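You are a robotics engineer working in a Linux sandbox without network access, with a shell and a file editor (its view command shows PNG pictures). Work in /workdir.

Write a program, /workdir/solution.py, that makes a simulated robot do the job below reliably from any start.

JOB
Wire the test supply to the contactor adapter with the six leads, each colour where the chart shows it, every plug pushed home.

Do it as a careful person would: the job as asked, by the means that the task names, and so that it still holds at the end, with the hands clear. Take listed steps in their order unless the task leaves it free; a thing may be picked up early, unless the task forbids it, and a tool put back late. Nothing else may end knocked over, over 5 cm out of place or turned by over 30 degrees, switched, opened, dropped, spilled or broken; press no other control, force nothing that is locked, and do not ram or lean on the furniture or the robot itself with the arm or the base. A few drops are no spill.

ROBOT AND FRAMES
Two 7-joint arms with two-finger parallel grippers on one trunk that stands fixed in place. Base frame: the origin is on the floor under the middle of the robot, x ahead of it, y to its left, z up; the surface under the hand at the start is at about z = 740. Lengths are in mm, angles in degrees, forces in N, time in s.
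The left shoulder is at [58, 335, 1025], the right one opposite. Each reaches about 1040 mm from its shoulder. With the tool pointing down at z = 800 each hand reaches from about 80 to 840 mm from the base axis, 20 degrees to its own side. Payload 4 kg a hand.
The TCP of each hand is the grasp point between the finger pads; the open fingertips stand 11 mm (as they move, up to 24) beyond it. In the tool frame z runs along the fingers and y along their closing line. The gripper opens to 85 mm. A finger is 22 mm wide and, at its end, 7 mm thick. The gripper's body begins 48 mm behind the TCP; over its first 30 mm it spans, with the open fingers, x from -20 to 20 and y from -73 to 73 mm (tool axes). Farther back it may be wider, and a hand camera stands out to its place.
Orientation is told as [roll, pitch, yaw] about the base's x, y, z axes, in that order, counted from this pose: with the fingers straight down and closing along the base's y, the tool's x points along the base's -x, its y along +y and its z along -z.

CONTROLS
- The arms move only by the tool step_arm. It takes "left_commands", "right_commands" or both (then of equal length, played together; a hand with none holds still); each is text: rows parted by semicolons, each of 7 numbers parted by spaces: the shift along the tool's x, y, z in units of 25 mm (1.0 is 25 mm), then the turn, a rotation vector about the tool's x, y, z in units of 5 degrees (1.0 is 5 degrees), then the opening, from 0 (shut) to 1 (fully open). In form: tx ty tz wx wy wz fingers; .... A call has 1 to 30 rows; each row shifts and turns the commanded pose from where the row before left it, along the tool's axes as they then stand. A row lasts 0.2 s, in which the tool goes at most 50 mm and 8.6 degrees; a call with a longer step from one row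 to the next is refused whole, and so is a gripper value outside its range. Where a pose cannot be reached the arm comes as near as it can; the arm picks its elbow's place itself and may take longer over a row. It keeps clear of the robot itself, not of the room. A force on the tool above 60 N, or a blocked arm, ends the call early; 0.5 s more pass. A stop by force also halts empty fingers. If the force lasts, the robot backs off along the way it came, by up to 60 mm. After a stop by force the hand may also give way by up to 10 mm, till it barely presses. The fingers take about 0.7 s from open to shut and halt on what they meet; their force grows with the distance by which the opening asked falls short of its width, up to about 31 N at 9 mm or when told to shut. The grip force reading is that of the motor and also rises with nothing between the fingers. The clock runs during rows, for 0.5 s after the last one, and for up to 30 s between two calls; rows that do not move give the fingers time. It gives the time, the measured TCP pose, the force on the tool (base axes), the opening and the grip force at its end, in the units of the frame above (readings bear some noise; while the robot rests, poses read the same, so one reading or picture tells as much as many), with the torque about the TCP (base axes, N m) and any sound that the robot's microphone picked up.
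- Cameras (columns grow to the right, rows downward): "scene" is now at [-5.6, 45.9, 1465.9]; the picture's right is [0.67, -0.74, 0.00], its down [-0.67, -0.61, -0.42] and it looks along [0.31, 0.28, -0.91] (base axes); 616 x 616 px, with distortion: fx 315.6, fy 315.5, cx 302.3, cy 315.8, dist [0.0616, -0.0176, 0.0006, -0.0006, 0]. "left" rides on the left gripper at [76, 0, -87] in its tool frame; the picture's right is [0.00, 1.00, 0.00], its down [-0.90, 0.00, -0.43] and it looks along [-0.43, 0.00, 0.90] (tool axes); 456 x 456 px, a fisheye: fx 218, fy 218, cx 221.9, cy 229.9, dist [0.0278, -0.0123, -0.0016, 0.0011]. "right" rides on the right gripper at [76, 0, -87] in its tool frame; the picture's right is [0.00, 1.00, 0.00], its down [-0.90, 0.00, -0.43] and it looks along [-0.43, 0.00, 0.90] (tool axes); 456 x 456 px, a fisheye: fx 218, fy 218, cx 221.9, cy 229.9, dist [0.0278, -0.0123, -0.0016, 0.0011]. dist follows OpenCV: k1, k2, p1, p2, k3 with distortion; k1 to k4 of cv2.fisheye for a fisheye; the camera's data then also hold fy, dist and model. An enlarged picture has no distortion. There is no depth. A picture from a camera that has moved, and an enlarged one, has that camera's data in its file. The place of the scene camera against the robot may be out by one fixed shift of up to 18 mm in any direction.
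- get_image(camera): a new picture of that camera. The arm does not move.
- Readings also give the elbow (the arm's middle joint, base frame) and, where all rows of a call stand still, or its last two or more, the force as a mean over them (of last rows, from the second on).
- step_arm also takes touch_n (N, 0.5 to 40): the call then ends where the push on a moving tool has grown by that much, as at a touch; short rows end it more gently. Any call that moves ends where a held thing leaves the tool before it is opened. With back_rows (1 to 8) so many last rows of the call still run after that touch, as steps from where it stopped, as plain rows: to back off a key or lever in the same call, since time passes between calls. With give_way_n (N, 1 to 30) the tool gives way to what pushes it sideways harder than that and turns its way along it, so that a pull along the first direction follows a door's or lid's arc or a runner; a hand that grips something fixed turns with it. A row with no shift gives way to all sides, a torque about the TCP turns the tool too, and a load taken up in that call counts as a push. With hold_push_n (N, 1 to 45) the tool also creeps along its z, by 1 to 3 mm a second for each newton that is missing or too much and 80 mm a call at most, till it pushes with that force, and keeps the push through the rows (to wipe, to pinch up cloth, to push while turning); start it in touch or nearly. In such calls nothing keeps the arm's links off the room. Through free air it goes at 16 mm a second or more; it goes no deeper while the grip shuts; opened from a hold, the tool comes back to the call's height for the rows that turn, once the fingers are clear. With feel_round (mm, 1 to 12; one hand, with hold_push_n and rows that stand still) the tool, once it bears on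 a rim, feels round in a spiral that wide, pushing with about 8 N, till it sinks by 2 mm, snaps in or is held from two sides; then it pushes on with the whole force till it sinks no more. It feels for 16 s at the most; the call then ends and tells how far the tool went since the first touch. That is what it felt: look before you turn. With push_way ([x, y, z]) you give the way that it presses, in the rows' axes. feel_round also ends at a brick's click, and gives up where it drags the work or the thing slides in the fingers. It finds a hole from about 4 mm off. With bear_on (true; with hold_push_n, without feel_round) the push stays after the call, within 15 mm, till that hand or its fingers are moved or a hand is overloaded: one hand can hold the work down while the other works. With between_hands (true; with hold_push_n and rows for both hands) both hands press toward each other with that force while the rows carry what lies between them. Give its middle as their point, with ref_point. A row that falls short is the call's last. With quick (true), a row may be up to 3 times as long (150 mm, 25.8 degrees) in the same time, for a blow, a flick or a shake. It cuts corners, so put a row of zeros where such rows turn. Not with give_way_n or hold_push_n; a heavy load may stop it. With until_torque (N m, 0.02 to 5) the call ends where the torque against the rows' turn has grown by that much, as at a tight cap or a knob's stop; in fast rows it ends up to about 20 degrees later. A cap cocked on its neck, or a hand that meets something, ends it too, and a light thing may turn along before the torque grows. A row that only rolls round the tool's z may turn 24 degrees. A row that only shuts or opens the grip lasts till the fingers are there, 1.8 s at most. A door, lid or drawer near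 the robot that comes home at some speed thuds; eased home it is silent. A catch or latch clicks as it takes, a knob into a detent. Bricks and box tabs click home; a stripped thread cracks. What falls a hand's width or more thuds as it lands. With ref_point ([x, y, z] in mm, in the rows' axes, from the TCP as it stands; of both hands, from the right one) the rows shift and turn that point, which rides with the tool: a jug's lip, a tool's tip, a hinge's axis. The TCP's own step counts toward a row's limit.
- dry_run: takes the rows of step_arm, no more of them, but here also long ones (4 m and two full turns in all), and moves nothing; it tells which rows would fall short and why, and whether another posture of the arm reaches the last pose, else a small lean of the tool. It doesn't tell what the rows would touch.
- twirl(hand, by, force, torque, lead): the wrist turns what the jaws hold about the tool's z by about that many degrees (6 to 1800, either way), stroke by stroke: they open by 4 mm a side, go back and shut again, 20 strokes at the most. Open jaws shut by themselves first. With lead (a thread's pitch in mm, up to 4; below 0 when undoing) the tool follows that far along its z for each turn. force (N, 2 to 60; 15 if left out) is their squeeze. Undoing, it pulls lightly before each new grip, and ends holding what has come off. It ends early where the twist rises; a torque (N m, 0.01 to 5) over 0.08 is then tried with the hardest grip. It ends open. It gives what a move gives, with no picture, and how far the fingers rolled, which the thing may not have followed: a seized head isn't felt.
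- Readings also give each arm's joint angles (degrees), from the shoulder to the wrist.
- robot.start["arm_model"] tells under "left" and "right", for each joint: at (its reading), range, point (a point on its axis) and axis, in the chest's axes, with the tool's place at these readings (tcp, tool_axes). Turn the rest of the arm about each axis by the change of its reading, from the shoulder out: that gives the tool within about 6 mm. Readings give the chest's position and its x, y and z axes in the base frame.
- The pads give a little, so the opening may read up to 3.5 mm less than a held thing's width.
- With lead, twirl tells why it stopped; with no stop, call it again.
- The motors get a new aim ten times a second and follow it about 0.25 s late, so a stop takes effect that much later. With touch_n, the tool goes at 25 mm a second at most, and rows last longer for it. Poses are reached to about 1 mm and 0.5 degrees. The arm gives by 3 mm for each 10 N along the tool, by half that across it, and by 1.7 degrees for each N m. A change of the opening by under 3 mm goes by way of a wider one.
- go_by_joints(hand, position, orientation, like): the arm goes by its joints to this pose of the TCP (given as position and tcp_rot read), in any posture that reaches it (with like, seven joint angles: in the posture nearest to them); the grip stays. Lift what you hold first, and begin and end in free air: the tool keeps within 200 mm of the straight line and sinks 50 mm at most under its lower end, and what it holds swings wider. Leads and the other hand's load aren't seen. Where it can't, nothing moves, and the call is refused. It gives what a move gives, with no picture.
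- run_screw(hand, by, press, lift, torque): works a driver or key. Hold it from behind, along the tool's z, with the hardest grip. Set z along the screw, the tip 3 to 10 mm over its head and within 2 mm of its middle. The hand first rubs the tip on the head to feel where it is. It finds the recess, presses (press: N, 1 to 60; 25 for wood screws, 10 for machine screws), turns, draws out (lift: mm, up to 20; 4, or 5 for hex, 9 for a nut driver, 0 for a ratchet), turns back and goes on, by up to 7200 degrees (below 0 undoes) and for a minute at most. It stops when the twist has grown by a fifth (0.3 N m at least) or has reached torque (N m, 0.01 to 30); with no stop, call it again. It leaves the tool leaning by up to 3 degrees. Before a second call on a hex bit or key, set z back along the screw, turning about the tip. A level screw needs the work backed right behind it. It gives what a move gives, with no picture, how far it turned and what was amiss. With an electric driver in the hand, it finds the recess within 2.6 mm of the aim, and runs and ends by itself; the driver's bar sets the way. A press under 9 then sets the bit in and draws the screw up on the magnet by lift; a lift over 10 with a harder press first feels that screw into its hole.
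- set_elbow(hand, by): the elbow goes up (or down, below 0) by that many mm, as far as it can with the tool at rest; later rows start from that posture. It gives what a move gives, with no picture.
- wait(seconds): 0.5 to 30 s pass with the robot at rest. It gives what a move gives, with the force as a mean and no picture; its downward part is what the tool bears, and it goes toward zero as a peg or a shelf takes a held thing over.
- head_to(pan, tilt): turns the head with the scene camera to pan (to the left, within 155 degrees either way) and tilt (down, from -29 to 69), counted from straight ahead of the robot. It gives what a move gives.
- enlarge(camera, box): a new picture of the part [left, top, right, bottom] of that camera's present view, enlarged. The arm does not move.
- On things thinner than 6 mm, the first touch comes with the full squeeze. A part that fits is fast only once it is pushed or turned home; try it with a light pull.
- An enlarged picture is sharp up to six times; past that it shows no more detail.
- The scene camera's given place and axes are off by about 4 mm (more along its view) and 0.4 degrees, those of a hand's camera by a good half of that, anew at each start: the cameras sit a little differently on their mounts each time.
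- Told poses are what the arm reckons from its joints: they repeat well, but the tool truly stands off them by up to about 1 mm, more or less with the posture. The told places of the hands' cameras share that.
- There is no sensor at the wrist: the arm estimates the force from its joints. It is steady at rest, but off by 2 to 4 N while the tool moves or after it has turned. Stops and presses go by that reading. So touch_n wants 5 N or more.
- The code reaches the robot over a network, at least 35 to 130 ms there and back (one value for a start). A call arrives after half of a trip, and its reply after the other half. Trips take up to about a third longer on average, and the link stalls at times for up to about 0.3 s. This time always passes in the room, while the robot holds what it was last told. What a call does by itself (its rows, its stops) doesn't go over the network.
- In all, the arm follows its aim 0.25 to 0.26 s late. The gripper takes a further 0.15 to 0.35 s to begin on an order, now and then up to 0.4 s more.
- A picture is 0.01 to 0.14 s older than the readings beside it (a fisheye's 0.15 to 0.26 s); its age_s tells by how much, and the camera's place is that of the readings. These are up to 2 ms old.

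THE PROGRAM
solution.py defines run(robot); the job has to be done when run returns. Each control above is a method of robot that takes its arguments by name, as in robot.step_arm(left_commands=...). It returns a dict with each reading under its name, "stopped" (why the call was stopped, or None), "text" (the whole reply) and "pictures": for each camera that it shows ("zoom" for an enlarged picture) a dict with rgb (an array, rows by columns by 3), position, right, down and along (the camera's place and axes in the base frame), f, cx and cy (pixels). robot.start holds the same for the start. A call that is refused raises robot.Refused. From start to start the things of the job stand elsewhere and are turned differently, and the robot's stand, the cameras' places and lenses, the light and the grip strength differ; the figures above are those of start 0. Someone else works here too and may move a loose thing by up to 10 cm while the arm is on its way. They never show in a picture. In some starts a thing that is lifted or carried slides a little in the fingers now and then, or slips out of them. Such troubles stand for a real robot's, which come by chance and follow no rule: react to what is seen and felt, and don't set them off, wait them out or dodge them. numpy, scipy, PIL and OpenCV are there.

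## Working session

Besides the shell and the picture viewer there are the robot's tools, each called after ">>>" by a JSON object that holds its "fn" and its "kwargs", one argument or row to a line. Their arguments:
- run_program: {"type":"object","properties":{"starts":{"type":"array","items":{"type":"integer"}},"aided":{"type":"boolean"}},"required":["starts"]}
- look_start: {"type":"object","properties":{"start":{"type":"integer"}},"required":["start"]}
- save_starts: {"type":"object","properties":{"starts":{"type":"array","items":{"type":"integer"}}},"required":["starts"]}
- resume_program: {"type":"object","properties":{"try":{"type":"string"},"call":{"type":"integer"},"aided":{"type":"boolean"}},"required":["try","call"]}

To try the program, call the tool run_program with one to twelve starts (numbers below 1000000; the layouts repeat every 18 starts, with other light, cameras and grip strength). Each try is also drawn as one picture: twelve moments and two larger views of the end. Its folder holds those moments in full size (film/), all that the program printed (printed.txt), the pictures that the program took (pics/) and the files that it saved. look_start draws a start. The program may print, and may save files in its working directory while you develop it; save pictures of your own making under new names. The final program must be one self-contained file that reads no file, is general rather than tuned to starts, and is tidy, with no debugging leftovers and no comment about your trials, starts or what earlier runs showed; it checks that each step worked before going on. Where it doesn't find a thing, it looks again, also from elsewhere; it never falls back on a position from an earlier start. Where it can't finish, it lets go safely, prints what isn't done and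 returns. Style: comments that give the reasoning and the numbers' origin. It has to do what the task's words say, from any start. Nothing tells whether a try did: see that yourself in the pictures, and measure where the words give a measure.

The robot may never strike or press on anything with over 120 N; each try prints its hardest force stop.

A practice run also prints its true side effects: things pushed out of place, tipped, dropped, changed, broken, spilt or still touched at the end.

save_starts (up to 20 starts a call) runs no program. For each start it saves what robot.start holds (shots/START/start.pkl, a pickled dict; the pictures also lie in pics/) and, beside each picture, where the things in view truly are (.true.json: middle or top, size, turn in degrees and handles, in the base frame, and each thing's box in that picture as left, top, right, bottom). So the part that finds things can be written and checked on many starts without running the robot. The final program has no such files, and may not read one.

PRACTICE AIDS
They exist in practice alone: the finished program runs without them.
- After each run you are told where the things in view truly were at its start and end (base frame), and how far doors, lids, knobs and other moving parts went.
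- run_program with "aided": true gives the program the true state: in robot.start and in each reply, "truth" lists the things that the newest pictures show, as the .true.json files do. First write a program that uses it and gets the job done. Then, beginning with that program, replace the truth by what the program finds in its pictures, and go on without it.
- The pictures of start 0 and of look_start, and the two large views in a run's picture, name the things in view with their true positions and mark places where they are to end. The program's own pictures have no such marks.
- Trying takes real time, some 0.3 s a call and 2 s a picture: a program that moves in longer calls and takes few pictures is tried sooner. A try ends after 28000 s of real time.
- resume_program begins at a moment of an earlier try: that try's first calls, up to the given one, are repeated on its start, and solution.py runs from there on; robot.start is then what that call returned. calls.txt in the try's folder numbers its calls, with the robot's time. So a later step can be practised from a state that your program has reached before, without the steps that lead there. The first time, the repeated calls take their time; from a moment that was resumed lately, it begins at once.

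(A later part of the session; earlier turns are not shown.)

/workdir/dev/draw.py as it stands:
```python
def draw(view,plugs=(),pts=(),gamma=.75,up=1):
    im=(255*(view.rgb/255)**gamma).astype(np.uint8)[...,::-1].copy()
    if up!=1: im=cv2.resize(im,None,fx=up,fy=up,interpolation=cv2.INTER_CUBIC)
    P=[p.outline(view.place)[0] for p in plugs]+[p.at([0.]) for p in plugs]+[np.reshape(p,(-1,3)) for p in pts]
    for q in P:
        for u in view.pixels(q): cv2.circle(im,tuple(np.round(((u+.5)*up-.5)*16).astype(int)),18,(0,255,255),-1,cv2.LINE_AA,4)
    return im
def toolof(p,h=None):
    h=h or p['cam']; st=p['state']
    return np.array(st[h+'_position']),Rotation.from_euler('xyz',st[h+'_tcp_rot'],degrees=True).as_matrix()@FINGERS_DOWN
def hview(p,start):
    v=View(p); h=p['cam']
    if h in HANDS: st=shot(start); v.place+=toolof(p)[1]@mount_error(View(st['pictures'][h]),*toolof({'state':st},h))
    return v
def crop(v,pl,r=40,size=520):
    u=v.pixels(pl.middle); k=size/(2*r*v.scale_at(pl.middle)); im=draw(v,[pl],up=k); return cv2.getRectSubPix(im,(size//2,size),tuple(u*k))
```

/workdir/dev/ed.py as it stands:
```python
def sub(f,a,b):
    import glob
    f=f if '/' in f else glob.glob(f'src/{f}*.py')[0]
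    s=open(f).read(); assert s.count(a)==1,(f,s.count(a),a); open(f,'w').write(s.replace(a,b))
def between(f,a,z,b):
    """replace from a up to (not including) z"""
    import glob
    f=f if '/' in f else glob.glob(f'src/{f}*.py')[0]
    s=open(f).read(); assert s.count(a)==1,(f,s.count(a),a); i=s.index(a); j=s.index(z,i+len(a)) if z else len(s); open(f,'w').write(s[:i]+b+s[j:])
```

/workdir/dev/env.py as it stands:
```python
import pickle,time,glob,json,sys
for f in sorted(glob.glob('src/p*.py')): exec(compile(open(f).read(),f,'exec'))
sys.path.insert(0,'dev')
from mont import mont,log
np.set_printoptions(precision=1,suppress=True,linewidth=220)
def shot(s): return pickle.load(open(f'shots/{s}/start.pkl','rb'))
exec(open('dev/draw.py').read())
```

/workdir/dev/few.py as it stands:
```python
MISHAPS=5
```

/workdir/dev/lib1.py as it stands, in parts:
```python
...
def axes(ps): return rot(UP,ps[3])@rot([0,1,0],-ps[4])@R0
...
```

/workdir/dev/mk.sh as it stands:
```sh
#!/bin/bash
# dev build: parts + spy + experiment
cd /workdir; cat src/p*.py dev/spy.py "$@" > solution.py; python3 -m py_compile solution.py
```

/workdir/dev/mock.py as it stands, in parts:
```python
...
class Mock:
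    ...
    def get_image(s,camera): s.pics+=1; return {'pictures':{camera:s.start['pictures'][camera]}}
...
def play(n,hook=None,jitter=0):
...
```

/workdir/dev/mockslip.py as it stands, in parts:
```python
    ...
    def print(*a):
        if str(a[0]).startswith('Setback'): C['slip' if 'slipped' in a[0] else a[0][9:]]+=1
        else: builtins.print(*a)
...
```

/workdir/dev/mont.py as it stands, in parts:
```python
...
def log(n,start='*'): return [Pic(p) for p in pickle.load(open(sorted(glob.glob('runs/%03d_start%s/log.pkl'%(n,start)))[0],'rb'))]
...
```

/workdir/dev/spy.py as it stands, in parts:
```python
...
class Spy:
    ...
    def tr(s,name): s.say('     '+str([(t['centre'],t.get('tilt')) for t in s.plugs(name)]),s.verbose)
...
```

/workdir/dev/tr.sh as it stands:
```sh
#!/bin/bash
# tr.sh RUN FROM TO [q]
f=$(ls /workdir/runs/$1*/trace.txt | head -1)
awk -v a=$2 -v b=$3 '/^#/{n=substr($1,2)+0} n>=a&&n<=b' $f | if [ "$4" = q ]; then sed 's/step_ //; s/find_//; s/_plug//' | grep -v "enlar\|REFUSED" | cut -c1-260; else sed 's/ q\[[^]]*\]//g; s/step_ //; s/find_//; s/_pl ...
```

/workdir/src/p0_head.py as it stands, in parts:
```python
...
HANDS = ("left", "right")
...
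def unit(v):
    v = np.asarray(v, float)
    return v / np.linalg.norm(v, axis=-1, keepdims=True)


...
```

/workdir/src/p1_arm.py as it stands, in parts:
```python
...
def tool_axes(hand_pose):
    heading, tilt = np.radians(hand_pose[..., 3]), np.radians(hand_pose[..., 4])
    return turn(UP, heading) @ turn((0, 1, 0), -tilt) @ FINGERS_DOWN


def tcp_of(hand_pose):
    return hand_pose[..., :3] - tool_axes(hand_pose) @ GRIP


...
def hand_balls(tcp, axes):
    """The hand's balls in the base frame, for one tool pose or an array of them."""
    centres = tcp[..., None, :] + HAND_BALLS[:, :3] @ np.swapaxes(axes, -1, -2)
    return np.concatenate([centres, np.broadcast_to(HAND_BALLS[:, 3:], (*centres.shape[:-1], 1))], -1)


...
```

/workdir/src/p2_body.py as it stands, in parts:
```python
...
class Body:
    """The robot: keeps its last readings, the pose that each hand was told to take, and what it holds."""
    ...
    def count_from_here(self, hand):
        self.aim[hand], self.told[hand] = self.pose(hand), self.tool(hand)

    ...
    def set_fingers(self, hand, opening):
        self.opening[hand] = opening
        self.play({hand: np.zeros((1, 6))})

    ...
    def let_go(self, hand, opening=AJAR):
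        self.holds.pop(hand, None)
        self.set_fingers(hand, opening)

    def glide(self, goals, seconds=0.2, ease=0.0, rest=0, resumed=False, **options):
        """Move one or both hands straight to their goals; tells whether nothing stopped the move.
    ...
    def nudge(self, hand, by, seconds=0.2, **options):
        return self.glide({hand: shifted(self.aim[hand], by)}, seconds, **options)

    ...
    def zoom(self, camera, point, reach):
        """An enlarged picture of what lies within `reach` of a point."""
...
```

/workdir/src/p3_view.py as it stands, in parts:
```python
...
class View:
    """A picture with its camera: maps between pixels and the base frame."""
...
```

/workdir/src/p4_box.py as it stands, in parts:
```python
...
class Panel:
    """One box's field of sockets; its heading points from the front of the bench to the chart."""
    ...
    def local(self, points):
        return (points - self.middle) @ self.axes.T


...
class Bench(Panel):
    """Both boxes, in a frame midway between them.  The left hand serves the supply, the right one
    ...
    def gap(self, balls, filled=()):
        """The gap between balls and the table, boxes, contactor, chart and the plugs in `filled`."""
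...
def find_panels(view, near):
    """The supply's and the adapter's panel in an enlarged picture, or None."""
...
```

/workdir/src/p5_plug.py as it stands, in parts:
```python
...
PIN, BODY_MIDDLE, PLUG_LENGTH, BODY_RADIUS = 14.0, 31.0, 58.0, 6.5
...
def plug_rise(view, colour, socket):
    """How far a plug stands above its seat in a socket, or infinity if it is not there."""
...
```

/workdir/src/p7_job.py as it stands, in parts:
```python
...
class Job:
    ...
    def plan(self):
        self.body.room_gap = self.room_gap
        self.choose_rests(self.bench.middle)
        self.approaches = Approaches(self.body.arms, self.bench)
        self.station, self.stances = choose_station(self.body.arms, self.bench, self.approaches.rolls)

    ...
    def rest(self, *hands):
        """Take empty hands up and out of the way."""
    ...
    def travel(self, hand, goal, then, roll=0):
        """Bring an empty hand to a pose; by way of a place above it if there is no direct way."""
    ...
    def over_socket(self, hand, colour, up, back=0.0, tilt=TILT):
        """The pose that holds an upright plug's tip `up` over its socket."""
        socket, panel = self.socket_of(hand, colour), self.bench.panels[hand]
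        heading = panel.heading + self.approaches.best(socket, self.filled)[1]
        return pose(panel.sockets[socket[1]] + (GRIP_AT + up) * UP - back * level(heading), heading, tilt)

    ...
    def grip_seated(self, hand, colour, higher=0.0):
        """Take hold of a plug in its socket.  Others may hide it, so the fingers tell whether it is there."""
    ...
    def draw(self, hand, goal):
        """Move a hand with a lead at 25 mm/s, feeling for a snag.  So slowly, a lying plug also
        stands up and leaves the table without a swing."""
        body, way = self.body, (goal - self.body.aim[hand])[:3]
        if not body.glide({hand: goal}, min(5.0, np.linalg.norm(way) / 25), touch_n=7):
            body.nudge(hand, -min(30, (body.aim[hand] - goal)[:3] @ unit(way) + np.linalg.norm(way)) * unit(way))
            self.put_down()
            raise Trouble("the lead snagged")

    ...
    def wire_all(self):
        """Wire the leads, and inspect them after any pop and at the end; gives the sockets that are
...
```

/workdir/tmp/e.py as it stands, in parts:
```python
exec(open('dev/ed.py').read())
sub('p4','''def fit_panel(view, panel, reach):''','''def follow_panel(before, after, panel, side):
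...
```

```bash
cd /workdir && python3 - <<'E'
exec(open('dev/ed.py').read())
sub('p7','''        body, way = self.body, (goal - self.body.aim[hand])[:3]
        if not body.glide({hand: goal}, min(5.0, np.linalg.norm(way) / 25), touch_n=7):
            body.nudge(hand, -min(30, (body.aim[hand] - goal)[:3] @ unit(way) + np.linalg.norm(way)) * unit(way))
''','''        body, start = self.body, self.body.aim[hand][:3]
        if not body.glide({hand: goal}, min(5.0, np.linalg.norm(goal[:3] - start) / 25), touch_n=7):
            back = start - body.aim[hand][:3]
            body.nudge(hand, back * 30 / max(30, np.linalg.norm(back)), 0.6)
''')
E
cat > dev/a21.py <<'E'
__name__='x'
exec(open('dev/mock.py').read())
_w=Job.withdraw
def w(s,hand,d,ways=None,**o):
    a=s.body.aim[hand].copy(); r=_w(s,hand,d,ways,**o); b=s.body.aim[hand]
    if o:
        P=np.linspace(a,b,20); g=s.bench.gap(hand_balls(tcp_of(P),tool_axes(P)),s.filled); g0=s.bench.gap(hand_balls(tcp_of(P),tool_axes(P)))
        print(hand[0],s.bench.panels[hand].local(a[:3]).round(),round(a[3]-s.bench.heading),((b-a)[:3]@s.bench.axes.T).round(),round(b[4]),f'gap {g.min():.0f} {g0.min():.0f}',end=' | ' if d==85 else '\n')
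    return r
Job.withdraw=w
play(int(sys.argv[1]))
E
export OMP_NUM_THREADS=1; python3 dev/a21.py 16 > tmp/m1.txt & python3 dev/a21.py 12; wait; cat tmp/m1.txt
```

```text
r [  2. -32.  47.] -24 [-48. -34.  62.] 40 gap 14 21 | r [-46. -66. 108.] -24 [-20.   9.  61.] 40 gap 37 37
l [ 0.  7. 47.] -16 [-21.  81.  16.] 40 gap 14 34 | l [-21.  88.  63.] -16 [-21.   6.  61.] 40 gap 50 50
r [-1.  2. 47.] -4 [-35. -57.  53.] 40 gap 14 29 | r [-36. -55.  99.] -4 [-22.   2.  61.] 40 gap 29 29
l [ -1. -44.  47.] 4 [-26.  79.  16.] 40 gap 13 34 | l [-27.  35.  63.] 4 [-22.  -2.  61.] 40 gap 40 50
r [-1. 44. 47.] -4 [-26. -79.  16.] 40 gap 13 30 | r [-27. -35.  63.] -4 [-22.   2.  61.] 40 gap 30 30
l [ 0. 49. 47.] -16 [-21.  81.  16.] 40 gap 14 34 | l [-21. 130.  63.] -16 [-21.   6.  61.] 40 gap 50 50
r [-51. -40.  47.] -4 [-32. -70.  36.] 40 gap 13 17 | r [ -83. -110.   83.] -4 [-22.   2.  61.] 40 gap 43 43
l [-49. -33.  47.] -20 [-21.  81.  16.] 40 gap 15 34 | l [-70.  48.  63.] -20 [-21.   8.  61.] 40 gap 52 52
r [-50.  37.  47.] 12 [-21. -81.  16.] 40 gap 14 34 | r [-71. -44.  63.] 12 [-22.  -5.  61.] 40 gap 30 39
l [-49.   9.  47.] -20 [-21.  81.  16.] 40 gap 15 34 | l [-70.  90.  63.] -20 [-21.   8.  61.] 40 gap 52 52
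r [-51.   0.  47.] 0 [-27. -72.  36.] 40 gap 13 34 | r [-78. -72.  83.] 0 [-22.   0.  61.] 40 gap 41 41
l [-50.  49.  47.] -16 [-21.  81.  16.] 40 gap 14 34 | l [-71. 130.  63.] -16 [-21.   6.  61.] 40 gap 53 53
12 23s cpu, sim 544, joints 8, pics 91 blac grey brow red gree blue [-110.4    0. ] [(-10, -10), (40, 40)] [-1, 1]
     {'room': (3.5, 'withdraw<get_clear<rest<leave_plug<plug_in<connect<next_step<wire:black<wire_all'), '-span': (-313.6, 'carry<take_anew<next_step<wire:green<wire_all')}
r [  2. -32.  47.] -24 [-48. -34.  62.] 40 gap 14 21 | r [-46. -66. 108.] -24 [-20.   9.  61.] 40 gap 37 37
l [-0.  5. 47.] -12 [-21.  81.  16.] 40 gap 14 34 | l [-21.  86.  63.] -12 [-22.   5.  61.] 40 gap 50 50
r [-1.  2. 47.] -4 [-35. -57.  53.] 40 gap 14 29 | r [-36. -55.  99.] -4 [-22.   2.  61.] 40 gap 29 29
l [ -1. -44.  47.] 4 [-26.  79.  16.] 40 gap 13 34 | l [-27.  35.  63.] 4 [-22.  -2.  61.] 40 gap 40 50
r [-1. 44. 47.] -4 [-26. -79.  16.] 40 gap 13 30 | r [-27. -35.  63.] -4 [-22.   2.  61.] 40 gap 30 30
l [-0. 46. 47.] -8 [-21.  81.  16.] 40 gap 14 34 | l [-21. 126.  63.] -8 [-22.   3.  61.] 40 gap 50 50
r [-50.  37.  47.] 12 [-21. -81.  16.] 19 gap 14 34 | r [-71. -44.  63.] 12 [-10.  -2.  64.] 19 gap 39 39
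l [-50.   5.  47.] -12 [-21.  81.  16.] 19 gap 14 34 | l [-71.  86.  63.] -12 [-10.   2.  64.] 19 gap 56 56
r [-50.  -4.  47.] 8 [-32. -58.  53.] 40 gap 15 34 | r [-82. -62. 100.] 8 [-22.  -3.  61.] 40 gap 54 54
l [-50.  47.  47.] -12 [-21.  81.  16.] 19 gap 14 34 | l [-71. 128.  63.] -12 [-10.   2.  64.] 19 gap 56 56
r [-51. -42.  47.] 0 [-27. -72.  36.] 19 gap 14 14 | r [ -78. -114.   83.] 0 [-11.   0.  64.] 19 gap 38 38
l [-51. -44.  47.] 4 [-26.  79.  16.] 40 gap 13 34 | l [-77.  35.  63.] 4 [-22.  -2.  61.] 40 gap 37 56
16 24s cpu, sim 545, joints 29, pics 93 blac grey brow gree blue red [-110.   -0.] [(-20, -35), (20, 20)] [1, 1]
     {'room': (3.5, 'withdraw<get_clear<rest<leave_plug<plug_in<connect<next_step<wire:black<wire_all'), '-span': (-318.7, 'carry<take_anew<next_step<wire:grey<wire_all')}
```

```bash
cd /workdir && python3 - <<'E'
exec(open('dev/env.py').read())
L=log(26,34)
print([(i,p['tag']) for i,p in enumerate(L[:4])])
v=View(L[0]); P=find_panels(v,np.array([540,60,785.])); print([(p.middle,p.heading) for p in P])
pickle.dump(dict(L[0],rgb=L[0]['rgb']),open('tmp/first34.pkl','wb'))
E
cat > dev/x2.py <<'E'
def MAIN(robot):
    globals()['mount_error']=lambda *a:np.zeros(3)
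    job=Job(robot); body=job.body
    job.bench=Bench([Panel([533.1,69.6,783.5],-.1),Panel([532.3,-83.8,784.3],-.3)])
    job.wiring={'left':['brown','black','grey','blue','green','red'],'right':['brown','grey','black','green','blue','red']}
    body.mount_errors=dict(MOUNT)
    try:
        v=View(pickle.load(open('/workdir/tmp/first34.pkl','rb'))); P=find_panels(v,np.array([540,60,785.])); job.first_sight=v,P
    except Exception as e:
        print(e); P=[Panel(*p) for p in SURV]; job.follow_boxes=lambda:None
    job.surveyed=dict(zip(HANDS,P)); job.plan(); job.sighted=set(HANDS)
    job.scene_errors={h:job.bench.panels[h].middle-job.surveyed[h].middle for h in HANDS}
    job.filled=set(itertools.product(HANDS,range(6))); body.snapped=12
    job.rest('left'); print('snapped',body.snapped)
    # pull one plug and leave it lying, to practise the repair
    job.grip_seated('left','green'); body.nudge('left',[-10,0,60],1.5); body.let_go('left',40); job.rest('left'); print('snapped',body.snapped)
    print(job.wire_all(), body.snapped)
E
python3 - <<'E'
exec(open('dev/env.py').read())
import os
print(os.listdir('shots'))
L=log(26,34); P=find_panels(View(L[0]),np.array([540,60,785.]))
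print(os.listdir('runs/026_start34/pics')[:10])
E
```

```text
[(0, 'survey'), (1, 'survey'), (2, 'find_lead'), (3, 'find_lead')]
[(array([545.7,  78.2, 785. ]), np.float64(0.41540671761317144)), (array([546.7, -75.8, 785. ]), np.float64(0.41540671761317144))]
['3', '8', '5', '17', '9', '2', '11', '13', '6', '14', '7', '0', '10', '15', '12', '16', '4', '1']
['669_zoom.json', '408_zoom.png', '681_zoom.json', '831_zoom.json', '482_zoom.json', '705_zoom.png', '842_zoom.json', '703_zoom.png', '484_zoom.json', '075_zoom.png']
```

>>> {"fn": "save_starts", "kwargs": {
  "starts": [34]
}}

```text
shots/34: start.pkl, pics/000_scene.true.json, pics/000_right.true.json, pics/000_left.true.json
```

```bash
cd /workdir && python3 - <<'E'
exec(open('dev/env.py').read())
class R: start=shot(34)
b=Body(R)
open('dev/c34.py','w').write('MOUNT={'+','.join(f"'{h}':np.array({b.mount_errors[h].round(2).tolist()})" for h in HANDS)+'}\nSURV=[([545.7,78.2,785.],.4),([546.7,-75.8,785.],.4)]\n')
E
cat dev/c34.py; dev/mk.sh dev/full.py dev/few.py dev/c34.py dev/x2.py
```

```text
MOUNT={'left':np.array([0.23, 1.02, -1.04]),'right':np.array([-0.87, 0.84, 0.32])}
SURV=[([545.7,78.2,785.],.4),([546.7,-75.8,785.],.4)]
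```

>>> {"fn": "resume_program", "kwargs": {
  "try": "026_start34",
  "call": 468,
  "aided": true
}}

```text
start 34: the program ran to its end; ended at 791 s after 15 calls; force stops 2, the hardest at 60 N; side effects: green test lead is still touched; picture: runs/030_start34/film.png
truly, at the start (base frame, mm): red lead middle [306.0, 235.0, 743.0]; red plug middle [403.0, 286.0, 746.0], turned -74.0 degrees; red plug middle [415.0, 244.0, 746.0], turned -74.0 degrees; grey lead middle [250.0, 86.0, 744.0]; grey plug middle [324.0, 166.0, 746.0], turned -55.0 degrees; grey plug middle [352.0, 129.0, 746.0], turned -55.0 degrees; green lead middle [281.0, 79.0, 744.0]; green plug middle [391.0, 80.0, 746.0], turned -101.0 degrees; green plug middle [383.0, 36.0, 746.0], turned -100.0 degrees; brown lead middle [292.0, -78.0, 743.0]; brown plug middle [395.0, -41.0, 746.0], turned -82.0 degrees; brown plug middle [401.0, -84.0, 746.0], turned -82.0 degrees; blue lead middle [291.0, -124.0, 746.0]; blue plug middle [394.0, -112.0, 747.0], turned 104.0 degrees; blue plug middle [391.0, -153.0, 746.0], turned 67.0 degrees; black lead middle [283.0, -212.0, 743.0]
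truly, at the end (base frame, mm): red lead middle [557.0, -46.0, 861.0]; red plug middle [501.0, 29.0, 800.0], turned -103.0 degrees; red plug middle [507.0, -126.0, 800.0], turned -114.0 degrees; grey lead middle [611.0, -28.0, 861.0]; grey plug middle [551.0, 27.0, 800.0], turned -106.0 degrees; grey plug middle [557.0, -84.0, 800.0], turned -94.0 degrees; green lead middle [502.0, 43.0, 844.0]; green plug middle [507.0, -42.0, 800.0], turned -52.0 degrees; green plug middle [508.0, 66.0, 800.0], turned 159.0 degrees; brown lead middle [593.0, 46.0, 845.0]; brown plug middle [557.0, -42.0, 800.0], turned -97.0 degrees; brown plug middle [553.0, 111.0, 800.0], turned -54.0 degrees; blue lead middle [528.0, 15.0, 830.0]; blue plug middle [503.0, 113.0, 800.0], turned 130.0 degrees; blue plug middle [509.0, -83.0, 810.0], turned 96.0 degrees; black lead middle [603.0, -34.0, 854.0]
#7 snapped 12
#15 Traceback (most recent call last):
  File "solution.py", line 1982, in run
    try: MAIN(spy)
         ~~~~^^^^^
  File "solution.py", line 2005, in MAIN
    job.grip_seated('left','green'); body.nudge('left',[-10,0,60],1.5); body.let_go('left',40); job.rest('left'); print('snapped',body.snapped)
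                                     ~~~~~~~~~~^^^^^^^^^^^^^^^^^^^^^^^
  File "solution.py", line 440, in nudge
    return self.glide({hand: shifted(self.aim[hand], by)}, seconds, **options)
           ~~~~~~~~~~^^^^^^^^^^^^^^^^^^^^^^^^^^^^^^^^^^^^^^^^^^^^^^^^^^^^^^^^^
  File "solution.py", line 430, in glide
    self.check_holds()
    ~~~~~~~~~~~~~~~~^^
  File "solution.py", line 368, in check_holds
    raise Trouble(f"the plug slipped out of the {lost[0]} hand")
<run_path>.Trouble: the plug slipped out of the left hand
```

```bash
cd /workdir; ls runs | tail -3; cat runs/030_start34/trace.txt | sed 's/ q\[[^]]*\]//' | cut -c1-330 | head -20; cat runs/030_start34/calls.txt | tail -20 | cut -c1-200; ls runs/030_start34/film
```

```text
027_start34
028_start34
030_start34
#1 [3|754.0] get_i __init__<__init__ pic0
#2 [5|754.0] get_i __init__<__init__ pic1
#3 [7|754.0] get_i __init__<__init__ pic2
#4 [26|759.2] step_ withdraw<get_clear | l [474.2,67.6,850.5] [-40,0] F[-1.1,-0.1,0.5] w23.5
#5 [41|763.4] step_ withdraw<get_clear | l [458.2,149.0,869.5] [-18,0] F[0.1,-0.8,-0.2] w23.5
#6 [46|766.8] step_ withdraw<get_clear | l [447.5,148.7,933.8] [-18,0] F[0.2,-0.8,-0.8] w23.5
#7 [52|772.7] go_by by_joints<reach | l [383.9,432.6,1184.4] [0,-163] F[0.7,-0.7,-3.1] w23.5
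>>> snapped 12
#8 [56|777.0] step_ reach<travel | l [410.2,251.3,1045.4] [0,98] F[-0.5,1.0,-0.6] w23.5
#9 [62|781.2] step_ reach<travel | l [428.2,69.3,903.8] [-40,0] F[0.0,0.8,1.8] w23.5
#10 [68|782.9] step_ grip_seated<MAIN | l [468.6,70.2,859.3] [-40,0] F[-0.7,0.8,0.3] w23.5
#11 [75|784.5] step_ grip_seated<MAIN | l [497.9,68.2,821.4] [-40,0] F[-2.9,-0.7,3.0] w23.5
#12 [82|785.9] step_ set_fingers<grip_seated | l [497.0,66.2,822.7] [-40,0] F[-1.6,-2.8,4.1] w12.9 !! heard: pop !! stops so far: 1, the hardest at 60 N !! stopped in row 1 (left hand): the force on the tool passed its limit at 60 N (the readings are from after the stop); the commanded pose is now the measured one
#13 [88|787.2] step_ set_fingers<grip | l [493.9,64.6,821.1] [-40,0] F[-2.5,-4.9,-1.2] w13.6 !! stops so far: 2, the hardest at 60 N !! stopped in row 1 (left hand): the force on the tool passed its limit at 60 N (the readings are from after the stop); the commanded pose is now the measured one
#14 [98|789.5] step_ nudge<MAIN | l [486.4,68.0,881.0] [-40,0] F[-0.3,-0.3,-1.3] w2.7 !! stops so far: 2, the hardest at 60 N
#15 [103|790.8] step_ set_fingers<let_go | l [486.4,68.0,880.9] [-40,0] F[0.5,-0.1,-0.7] w22.8 !! stops so far: 2, the hardest at 60 N
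>>> Traceback (most recent call last):
  File "solution.py", line 1982, in run
    try: MAIN(spy)
         ~~~~^^^^^
464 749.6 s step_arm
465 750.4 s step_arm
466 752.0 s step_arm
467 752.9 s step_arm
468 754.0 s step_arm
469 754.1 s get_image
470 754.3 s get_image
471 754.4 s get_image
472 759.2 s step_arm
473 763.4 s step_arm
474 766.8 s step_arm
475 772.7 s go_by_joints
476 777.0 s step_arm
477 781.2 s step_arm
478 782.9 s step_arm
479 784.5 s step_arm
480 785.9 s step_arm
481 787.2 s step_arm
482 789.5 s step_arm
483 790.8 s step_arm
00_752s.png
01_752s.png
02_752s.png
03_754s.png
04_754s.png
05_754s.png
06_754s.png
07_754s.png
08_754s.png
09_791s.png
10_791s.png
11_791s.png
```

View /workdir/runs/030_start34/film.png

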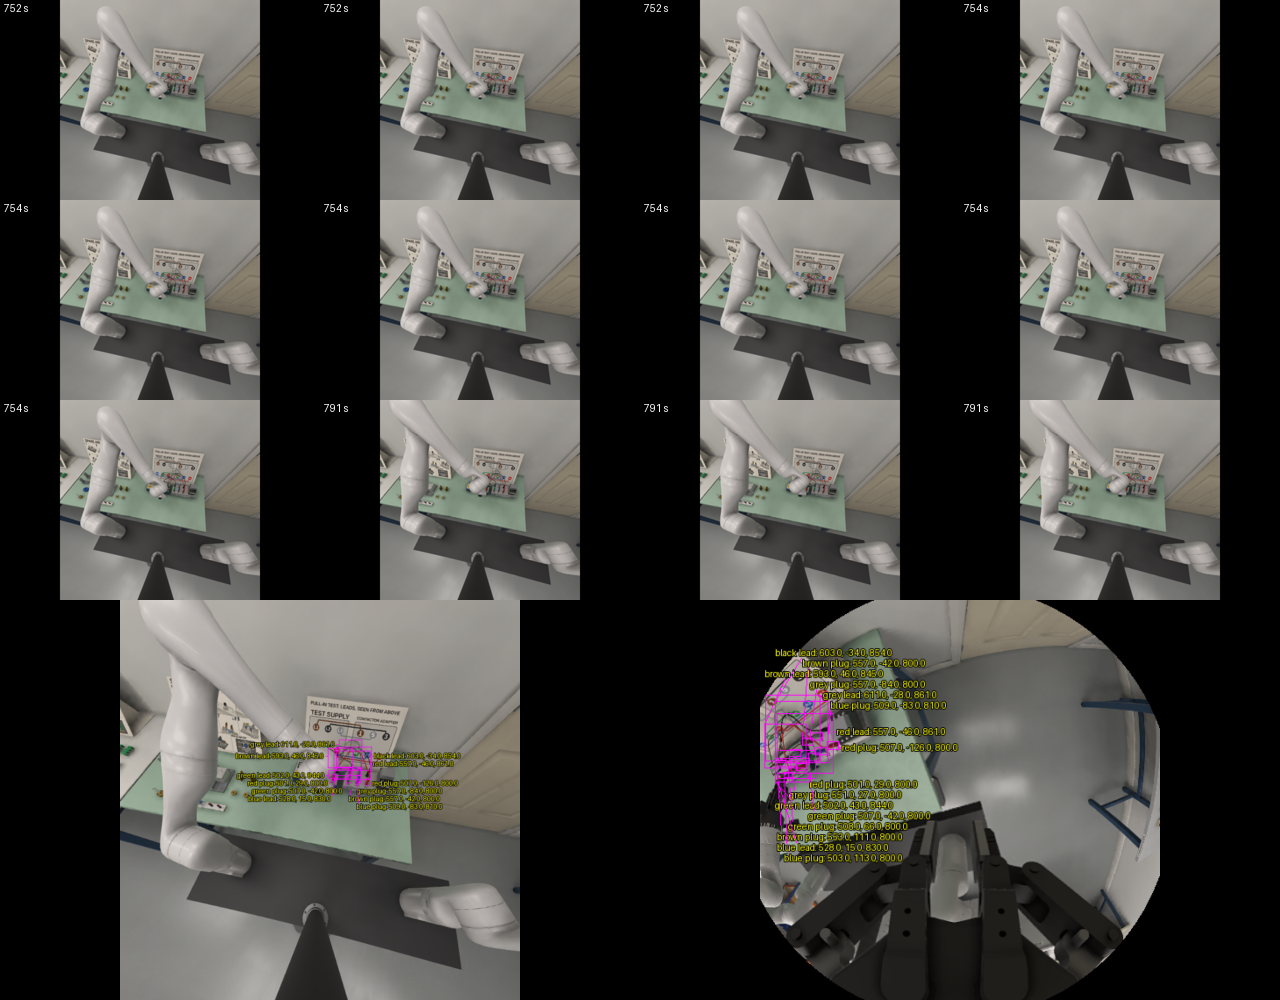

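```bash
cd /workdir && python3 - <<'E'
s=open('dev/x2.py').read()
head=s[:s.index("    job.rest('left'); print")]
open('dev/x2head.py','w').write(head.replace('def MAIN(robot):','def setup(robot):')+'    return job,body\n')
open('dev/x3.py','w').write('''def MAIN(robot):
    job,body=setup(robot); h,c='left','green'
    def pics():
        body.zoom('right',np.array([520,30,830.]),110); robot.get_image(camera='left'); robot.tr('blue'); robot.tr('green'); robot.tr('red')
    job.rest('left'); body.zoom('scene',np.array([530,20,810.]),120); pics()
    grip=job.over_socket(h,c,-PIN)
    job.travel(h, job.over_socket(h,c,70,70),[grip],job.approaches.rolls[h])
    body.glide({h: job.over_socket(h,c,25,30)},0.8,rest=1); pics()
    body.count_from_here(h); body.glide({h:grip},1.0); pics()
    body.set_fingers(h,0); pics()
''')
E
dev/mk.sh dev/full.py dev/few.py dev/c34.py dev/x2head.py dev/x3.py
```

```text
(no output)
```

>>> {"fn": "resume_program", "kwargs": {
  "try": "026_start34",
  "call": 468,
  "aided": true
}}

```text
start 34: the program ran to its end; ended at 789 s after 22 calls; force stops 0; side effects: green test lead b is still touched; green test lead is still touched; picture: runs/031_start34/film.png
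truly, at the start (base frame, mm): red lead middle [306.0, 235.0, 743.0]; red plug middle [403.0, 286.0, 746.0], turned -74.0 degrees; red plug middle [415.0, 244.0, 746.0], turned -74.0 degrees; grey lead middle [250.0, 86.0, 744.0]; grey plug middle [324.0, 166.0, 746.0], turned -55.0 degrees; grey plug middle [352.0, 129.0, 746.0], turned -55.0 degrees; green lead middle [281.0, 79.0, 744.0]; green plug middle [391.0, 80.0, 746.0], turned -101.0 degrees; green plug middle [383.0, 36.0, 746.0], turned -100.0 degrees; brown lead middle [292.0, -78.0, 743.0]; brown plug middle [395.0, -41.0, 746.0], turned -82.0 degrees; brown plug middle [401.0, -84.0, 746.0], turned -82.0 degrees; blue lead middle [291.0, -124.0, 746.0]; blue plug middle [394.0, -112.0, 747.0], turned 104.0 degrees; blue plug middle [391.0, -153.0, 746.0], turned 67.0 degrees; black lead middle [283.0, -212.0, 743.0]
truly, at the end (base frame, mm): red lead middle [561.0, -48.0, 862.0]; red plug middle [507.0, 26.0, 800.0], turned -101.0 degrees; red plug middle [507.0, -126.0, 800.0], turned -114.0 degrees; grey lead middle [614.0, -29.0, 863.0]; grey plug middle [557.0, 26.0, 800.0], turned -105.0 degrees; grey plug middle [557.0, -84.0, 800.0], turned -94.0 degrees; green lead middle [491.0, 27.0, 828.0]; green plug middle [507.0, -42.0, 800.0], turned -52.0 degrees; green plug middle [507.0, 68.0, 800.0], turned -136.0 degrees; brown lead middle [595.0, 46.0, 846.0]; brown plug middle [557.0, -42.0, 800.0], turned -97.0 degrees; brown plug middle [557.0, 110.0, 800.0], turned -53.0 degrees; blue lead middle [532.0, 14.0, 830.0]; blue plug middle [507.0, 110.0, 800.0], turned 132.0 degrees; blue plug middle [509.0, -83.0, 810.0], turned 96.0 degrees; black lead middle [606.0, -36.0, 854.0]
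```

```bash
cd /workdir && r=$(ls runs | tail -1); echo $r; dev/tr.sh $r 4 40; python3 dev/mont.py ${r:0:3} "[3,4,6,7,8,9,10,11]" 3 600
```

```text
031_start34
#4 [758.9] withdraw<get_clear | l [473.6,67.5,850.8] [-40,0] F[-1.5,0.3,0.0] w23.5
#5 [763.4] withdraw<get_clear | l [458.4,147.0,868.2] [-18,0] F[1.9,-2.6,-2.3] w23.1 !! stopped in row 3 (left hand): the force on the tool changed by as much as was aske
#6 [765.2] get_clear<rest | l [475.1,68.9,849.4] [-41,0] F[1.8,0.5,1.3] w23.5
#7 [768.5] withdraw<get_clear | l [452.2,68.3,909.9] [-41,0] F[-0.7,-0.7,-1.7] w23.5
#8 [773.9] go_by by_joints<reach | l [383.8,433.5,1184.0] [0,-163] F[1.2,-1.7,-0.3] w23.5
#11 [773.9] get_i pics<MAIN pic5
     [([507.0, 110.0, 800.0], 0), ([509.0, -83.0, 810.0], 5)]
     [([507.0, -42.0, 800.0], 1), ([507.0, 68.0, 800.0], 1)]
     [([507.0, 26.0, 800.0], 0), ([507.0, -126.0, 800.0], 0)]
#12 [778.7] reach<travel | l [410.9,251.1,1045.1] [0,98] F[0.7,-1.0,-1.7] w23.5
#13 [782.9] reach<travel | l [428.0,69.3,903.7] [-40,0] F[-0.8,-0.2,0.0] w23.5
#14 [784.5] MAIN<run | l [468.3,69.8,859.0] [-40,0] F[-0.8,-0.8,0.4] w23.5
#16 [784.5] get_i pics<MAIN pic7
     [([507.0, 110.0, 800.0], 0), ([509.0, -83.0, 810.0], 5)]
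     [([507.0, -42.0, 800.0], 0), ([507.0, 68.0, 800.0], 1)]
     [([507.0, 26.0, 800.0], 0), ([507.0, -126.0, 800.0], 0)]
#17 [786.5] MAIN<run | l [500.2,69.4,820.4] [-40,0] F[-0.9,-1.2,0.3] w23.5
#19 [786.5] get_i pics<MAIN pic9
     [([507.0, 110.0, 800.0], 0), ([509.0, -83.0, 810.0], 5)]
     [([507.0, -42.0, 800.0], 0), ([507.0, 68.0, 800.0], 1)]
     [([507.0, 26.0, 800.0], 0), ([507.0, -126.0, 800.0], 0)]
#20 [788.3] set_fingers<MAIN | l [499.8,68.9,820.7] [-40,0] F[-1.0,-3.0,0.1] w12.2
#22 [788.3] get_i pics<MAIN pic11
     [([507.0, 110.0, 800.0], 0), ([509.0, -83.0, 810.0], 5)]
     [([507.0, -42.0, 800.0], 0), ([507.0, 68.0, 800.0], 1)]
     [([507.0, 26.0, 800.0], 0), ([507.0, -126.0, 800.0], 0)]
```

View /workdir/tmp/a.png

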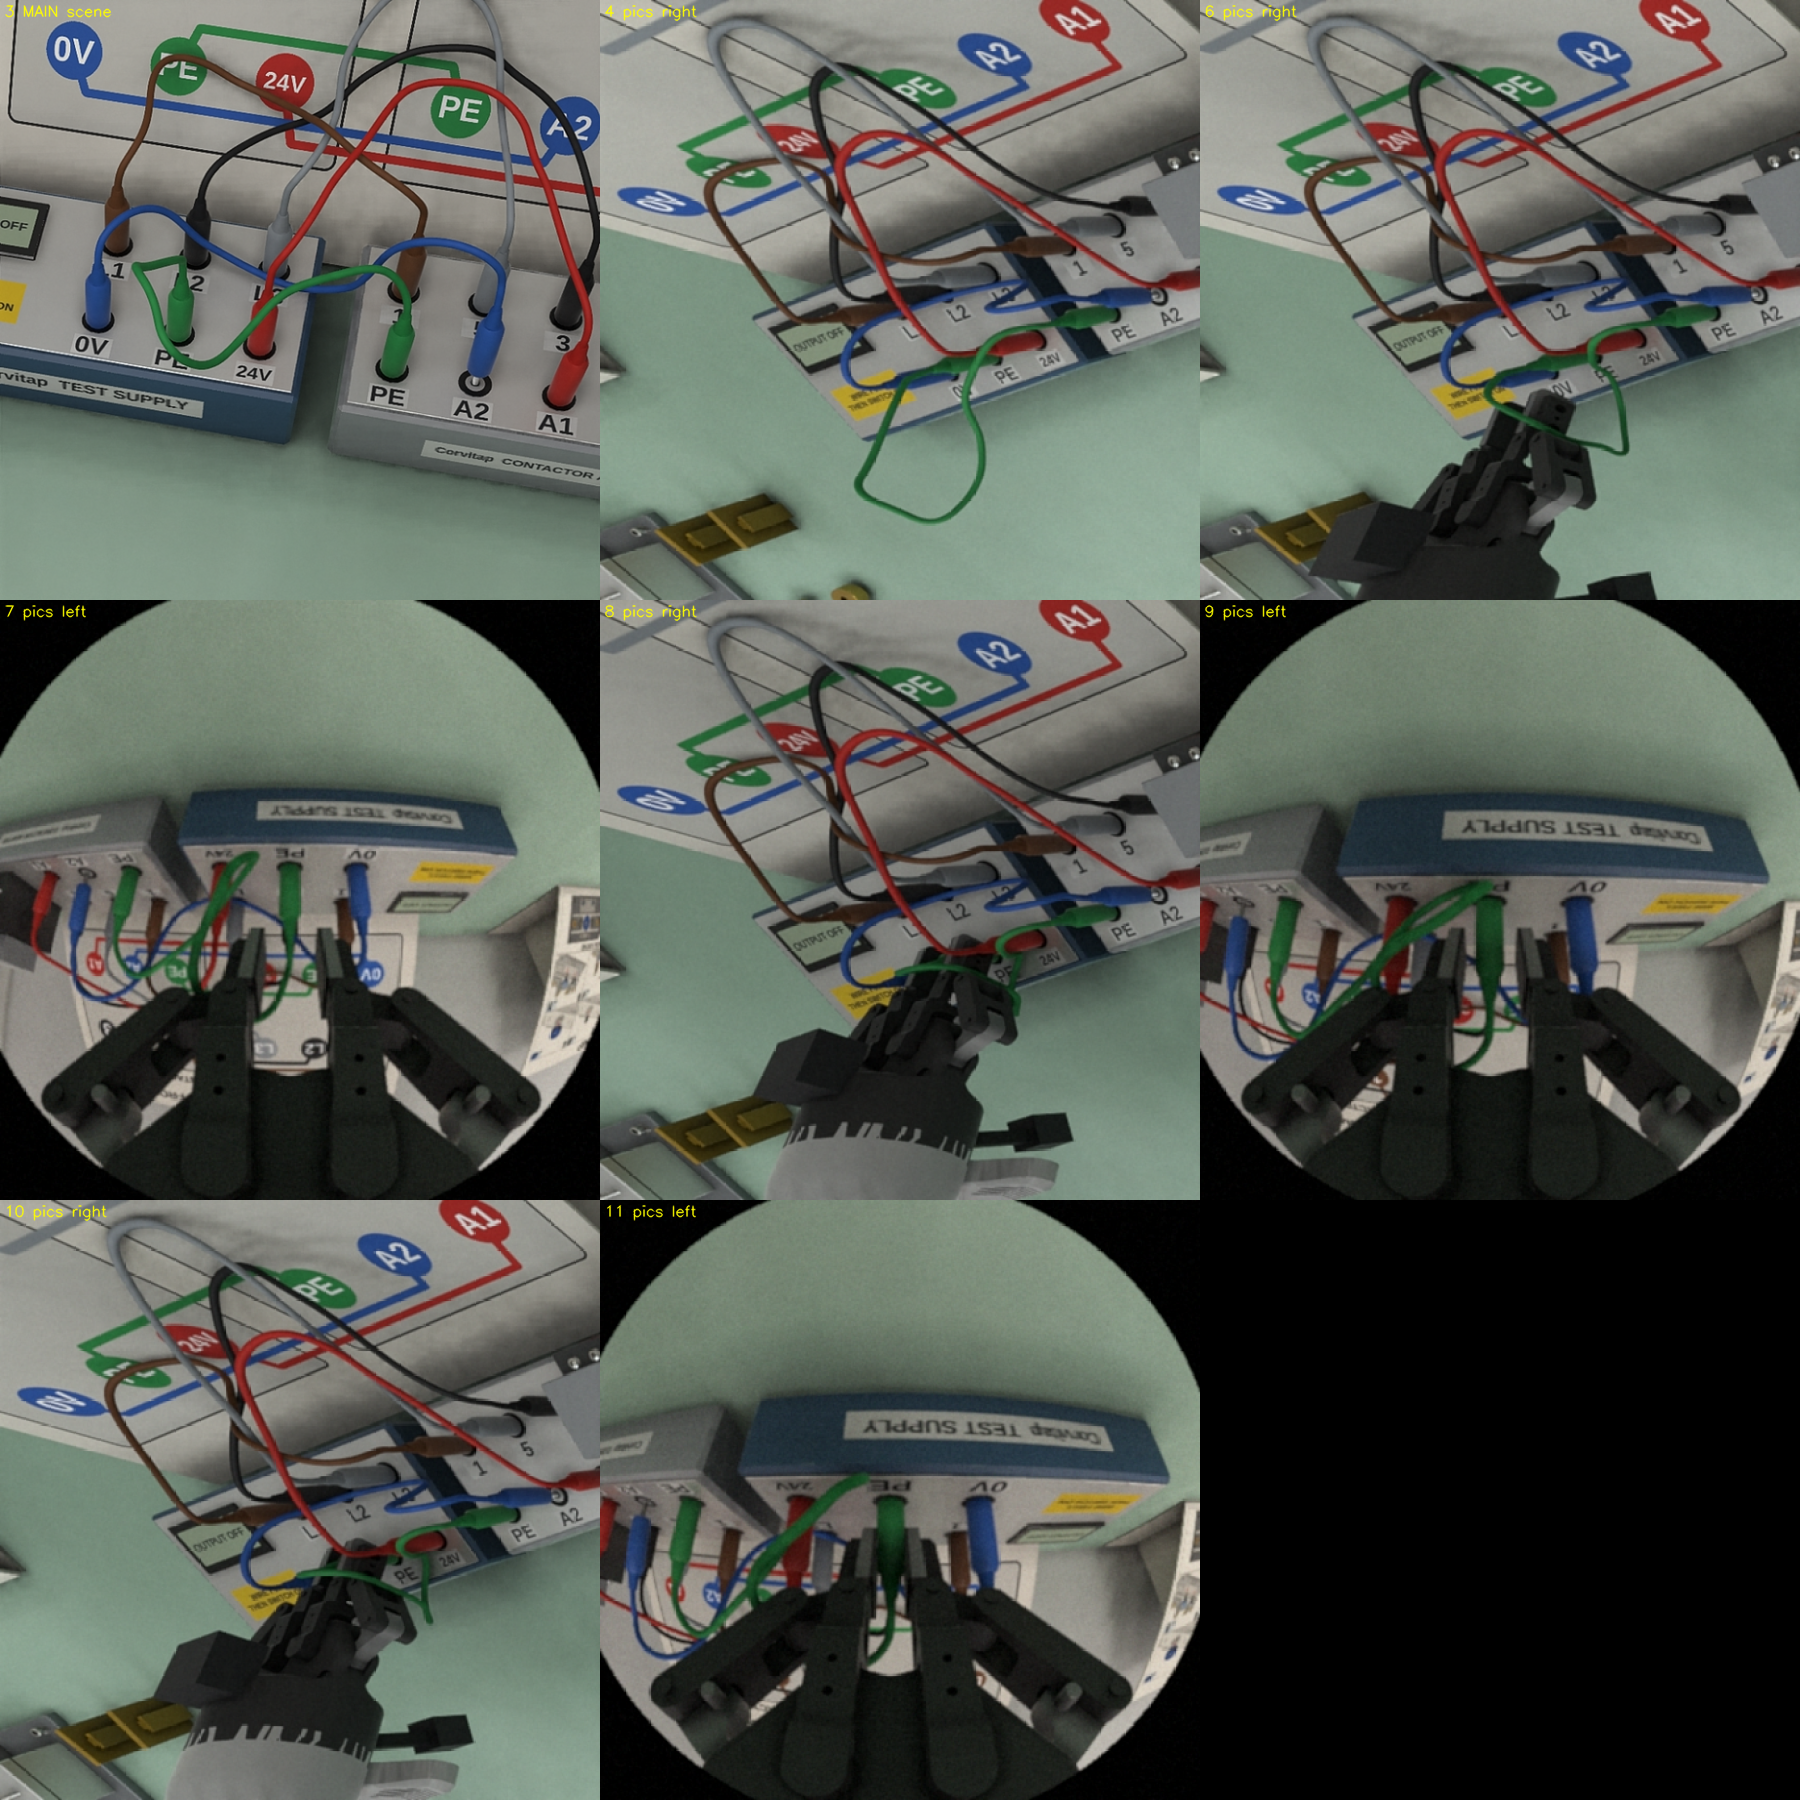

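```bash
cd /workdir && python3 - <<'E'
exec(open('dev/env.py').read())
L=log(26,34)
last=None
for i,p in enumerate(L[:150]):
    T=[t['centre'] for t in p['truth'] or [] if t['name']=='blue plug']
    if T!=last and i>70: print(i,p['tag'],p['state']['time'],T)
    last=T
L=log(31,34); v=View(L[3])
P=[Panel([545.7,78.2,785.],.4),Panel([546.7,-75.8,785.],.4)]
W={'left':['brown','black','grey','blue','green','red'],'right':['brown','grey','black','green','blue','red']}
for h,p in zip(HANDS,P): print([(c,round(plug_rise(v,c,s),1)) for c,s in zip(W[h],p.sockets)])
E
```

```text
82 sight_hanging 476.3 [[431.0, 3.0, 837.0], [369.0, -24.0, 1142.0]]
83 sight_hanging 478.1 [[431.0, 3.0, 837.0], [369.0, -24.0, 1141.0]]
84 sight_held 480.0 [[431.0, 4.0, 837.0], [369.0, -24.0, 1141.0]]
85 sight_hanging 485.6 [[393.0, 16.0, 1120.0], [442.0, -8.0, 834.0]]
86 sight_hanging 487.6 [[393.0, 16.0, 1120.0], [436.0, -15.0, 834.0]]
89 sight_held 493.0 [[393.0, 16.0, 1120.0], [434.0, -11.0, 834.0]]
90 sight_held 498.4 [[469.0, 118.0, 940.0], [505.0, -82.0, 849.0]]
91 sight_held 500.1 [[469.0, 118.0, 940.0], [508.0, -83.0, 817.0]]
92 sight_held 517.3 [[509.0, 111.0, 849.0], [507.0, -84.0, 800.0]]
93 sight_held 519.1 [[507.0, 110.0, 817.0], [507.0, -84.0, 800.0]]
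94 find_lead 537.8 [[507.0, 110.0, 800.0], [507.0, -84.0, 800.0]]
132 sight_hanging 858.9 [[493.0, 90.0, 800.0], [506.0, -87.0, 800.0]]
141 sight_held 912.5 [[492.0, 90.0, 801.0], [506.0, -87.0, 800.0]]
145 sight_held 983.5 [[493.0, 90.0, 801.0], [506.0, -87.0, 800.0]]
146 sight_hanging 990.8 [[432.0, -18.0, 887.0], [395.0, -24.0, 1012.0]]
147 sight_hanging 992.7 [[428.0, -14.0, 886.0], [393.0, -31.0, 1013.0]]
148 sight_hanging 994.5 [[428.0, -14.0, 886.0], [396.0, -25.0, 1012.0]]
149 sight_hanging 996.2 [[428.0, -14.0, 886.0], [395.0, -20.0, 1011.0]]
[('brown', np.float64(-0.0)), ('black', np.float64(0.1)), ('grey', np.float64(1.4)), ('blue', np.float64(-1.1)), ('green', np.float64(-1.4)), ('red', np.float64(-0.8))]
[('brown', np.float64(8.8)), ('grey', np.float64(-13.3)), ('black', np.float64(0.4)), ('green', np.float64(-0.5)), ('blue', np.float64(11.0)), ('red', np.float64(-0.3))]
```

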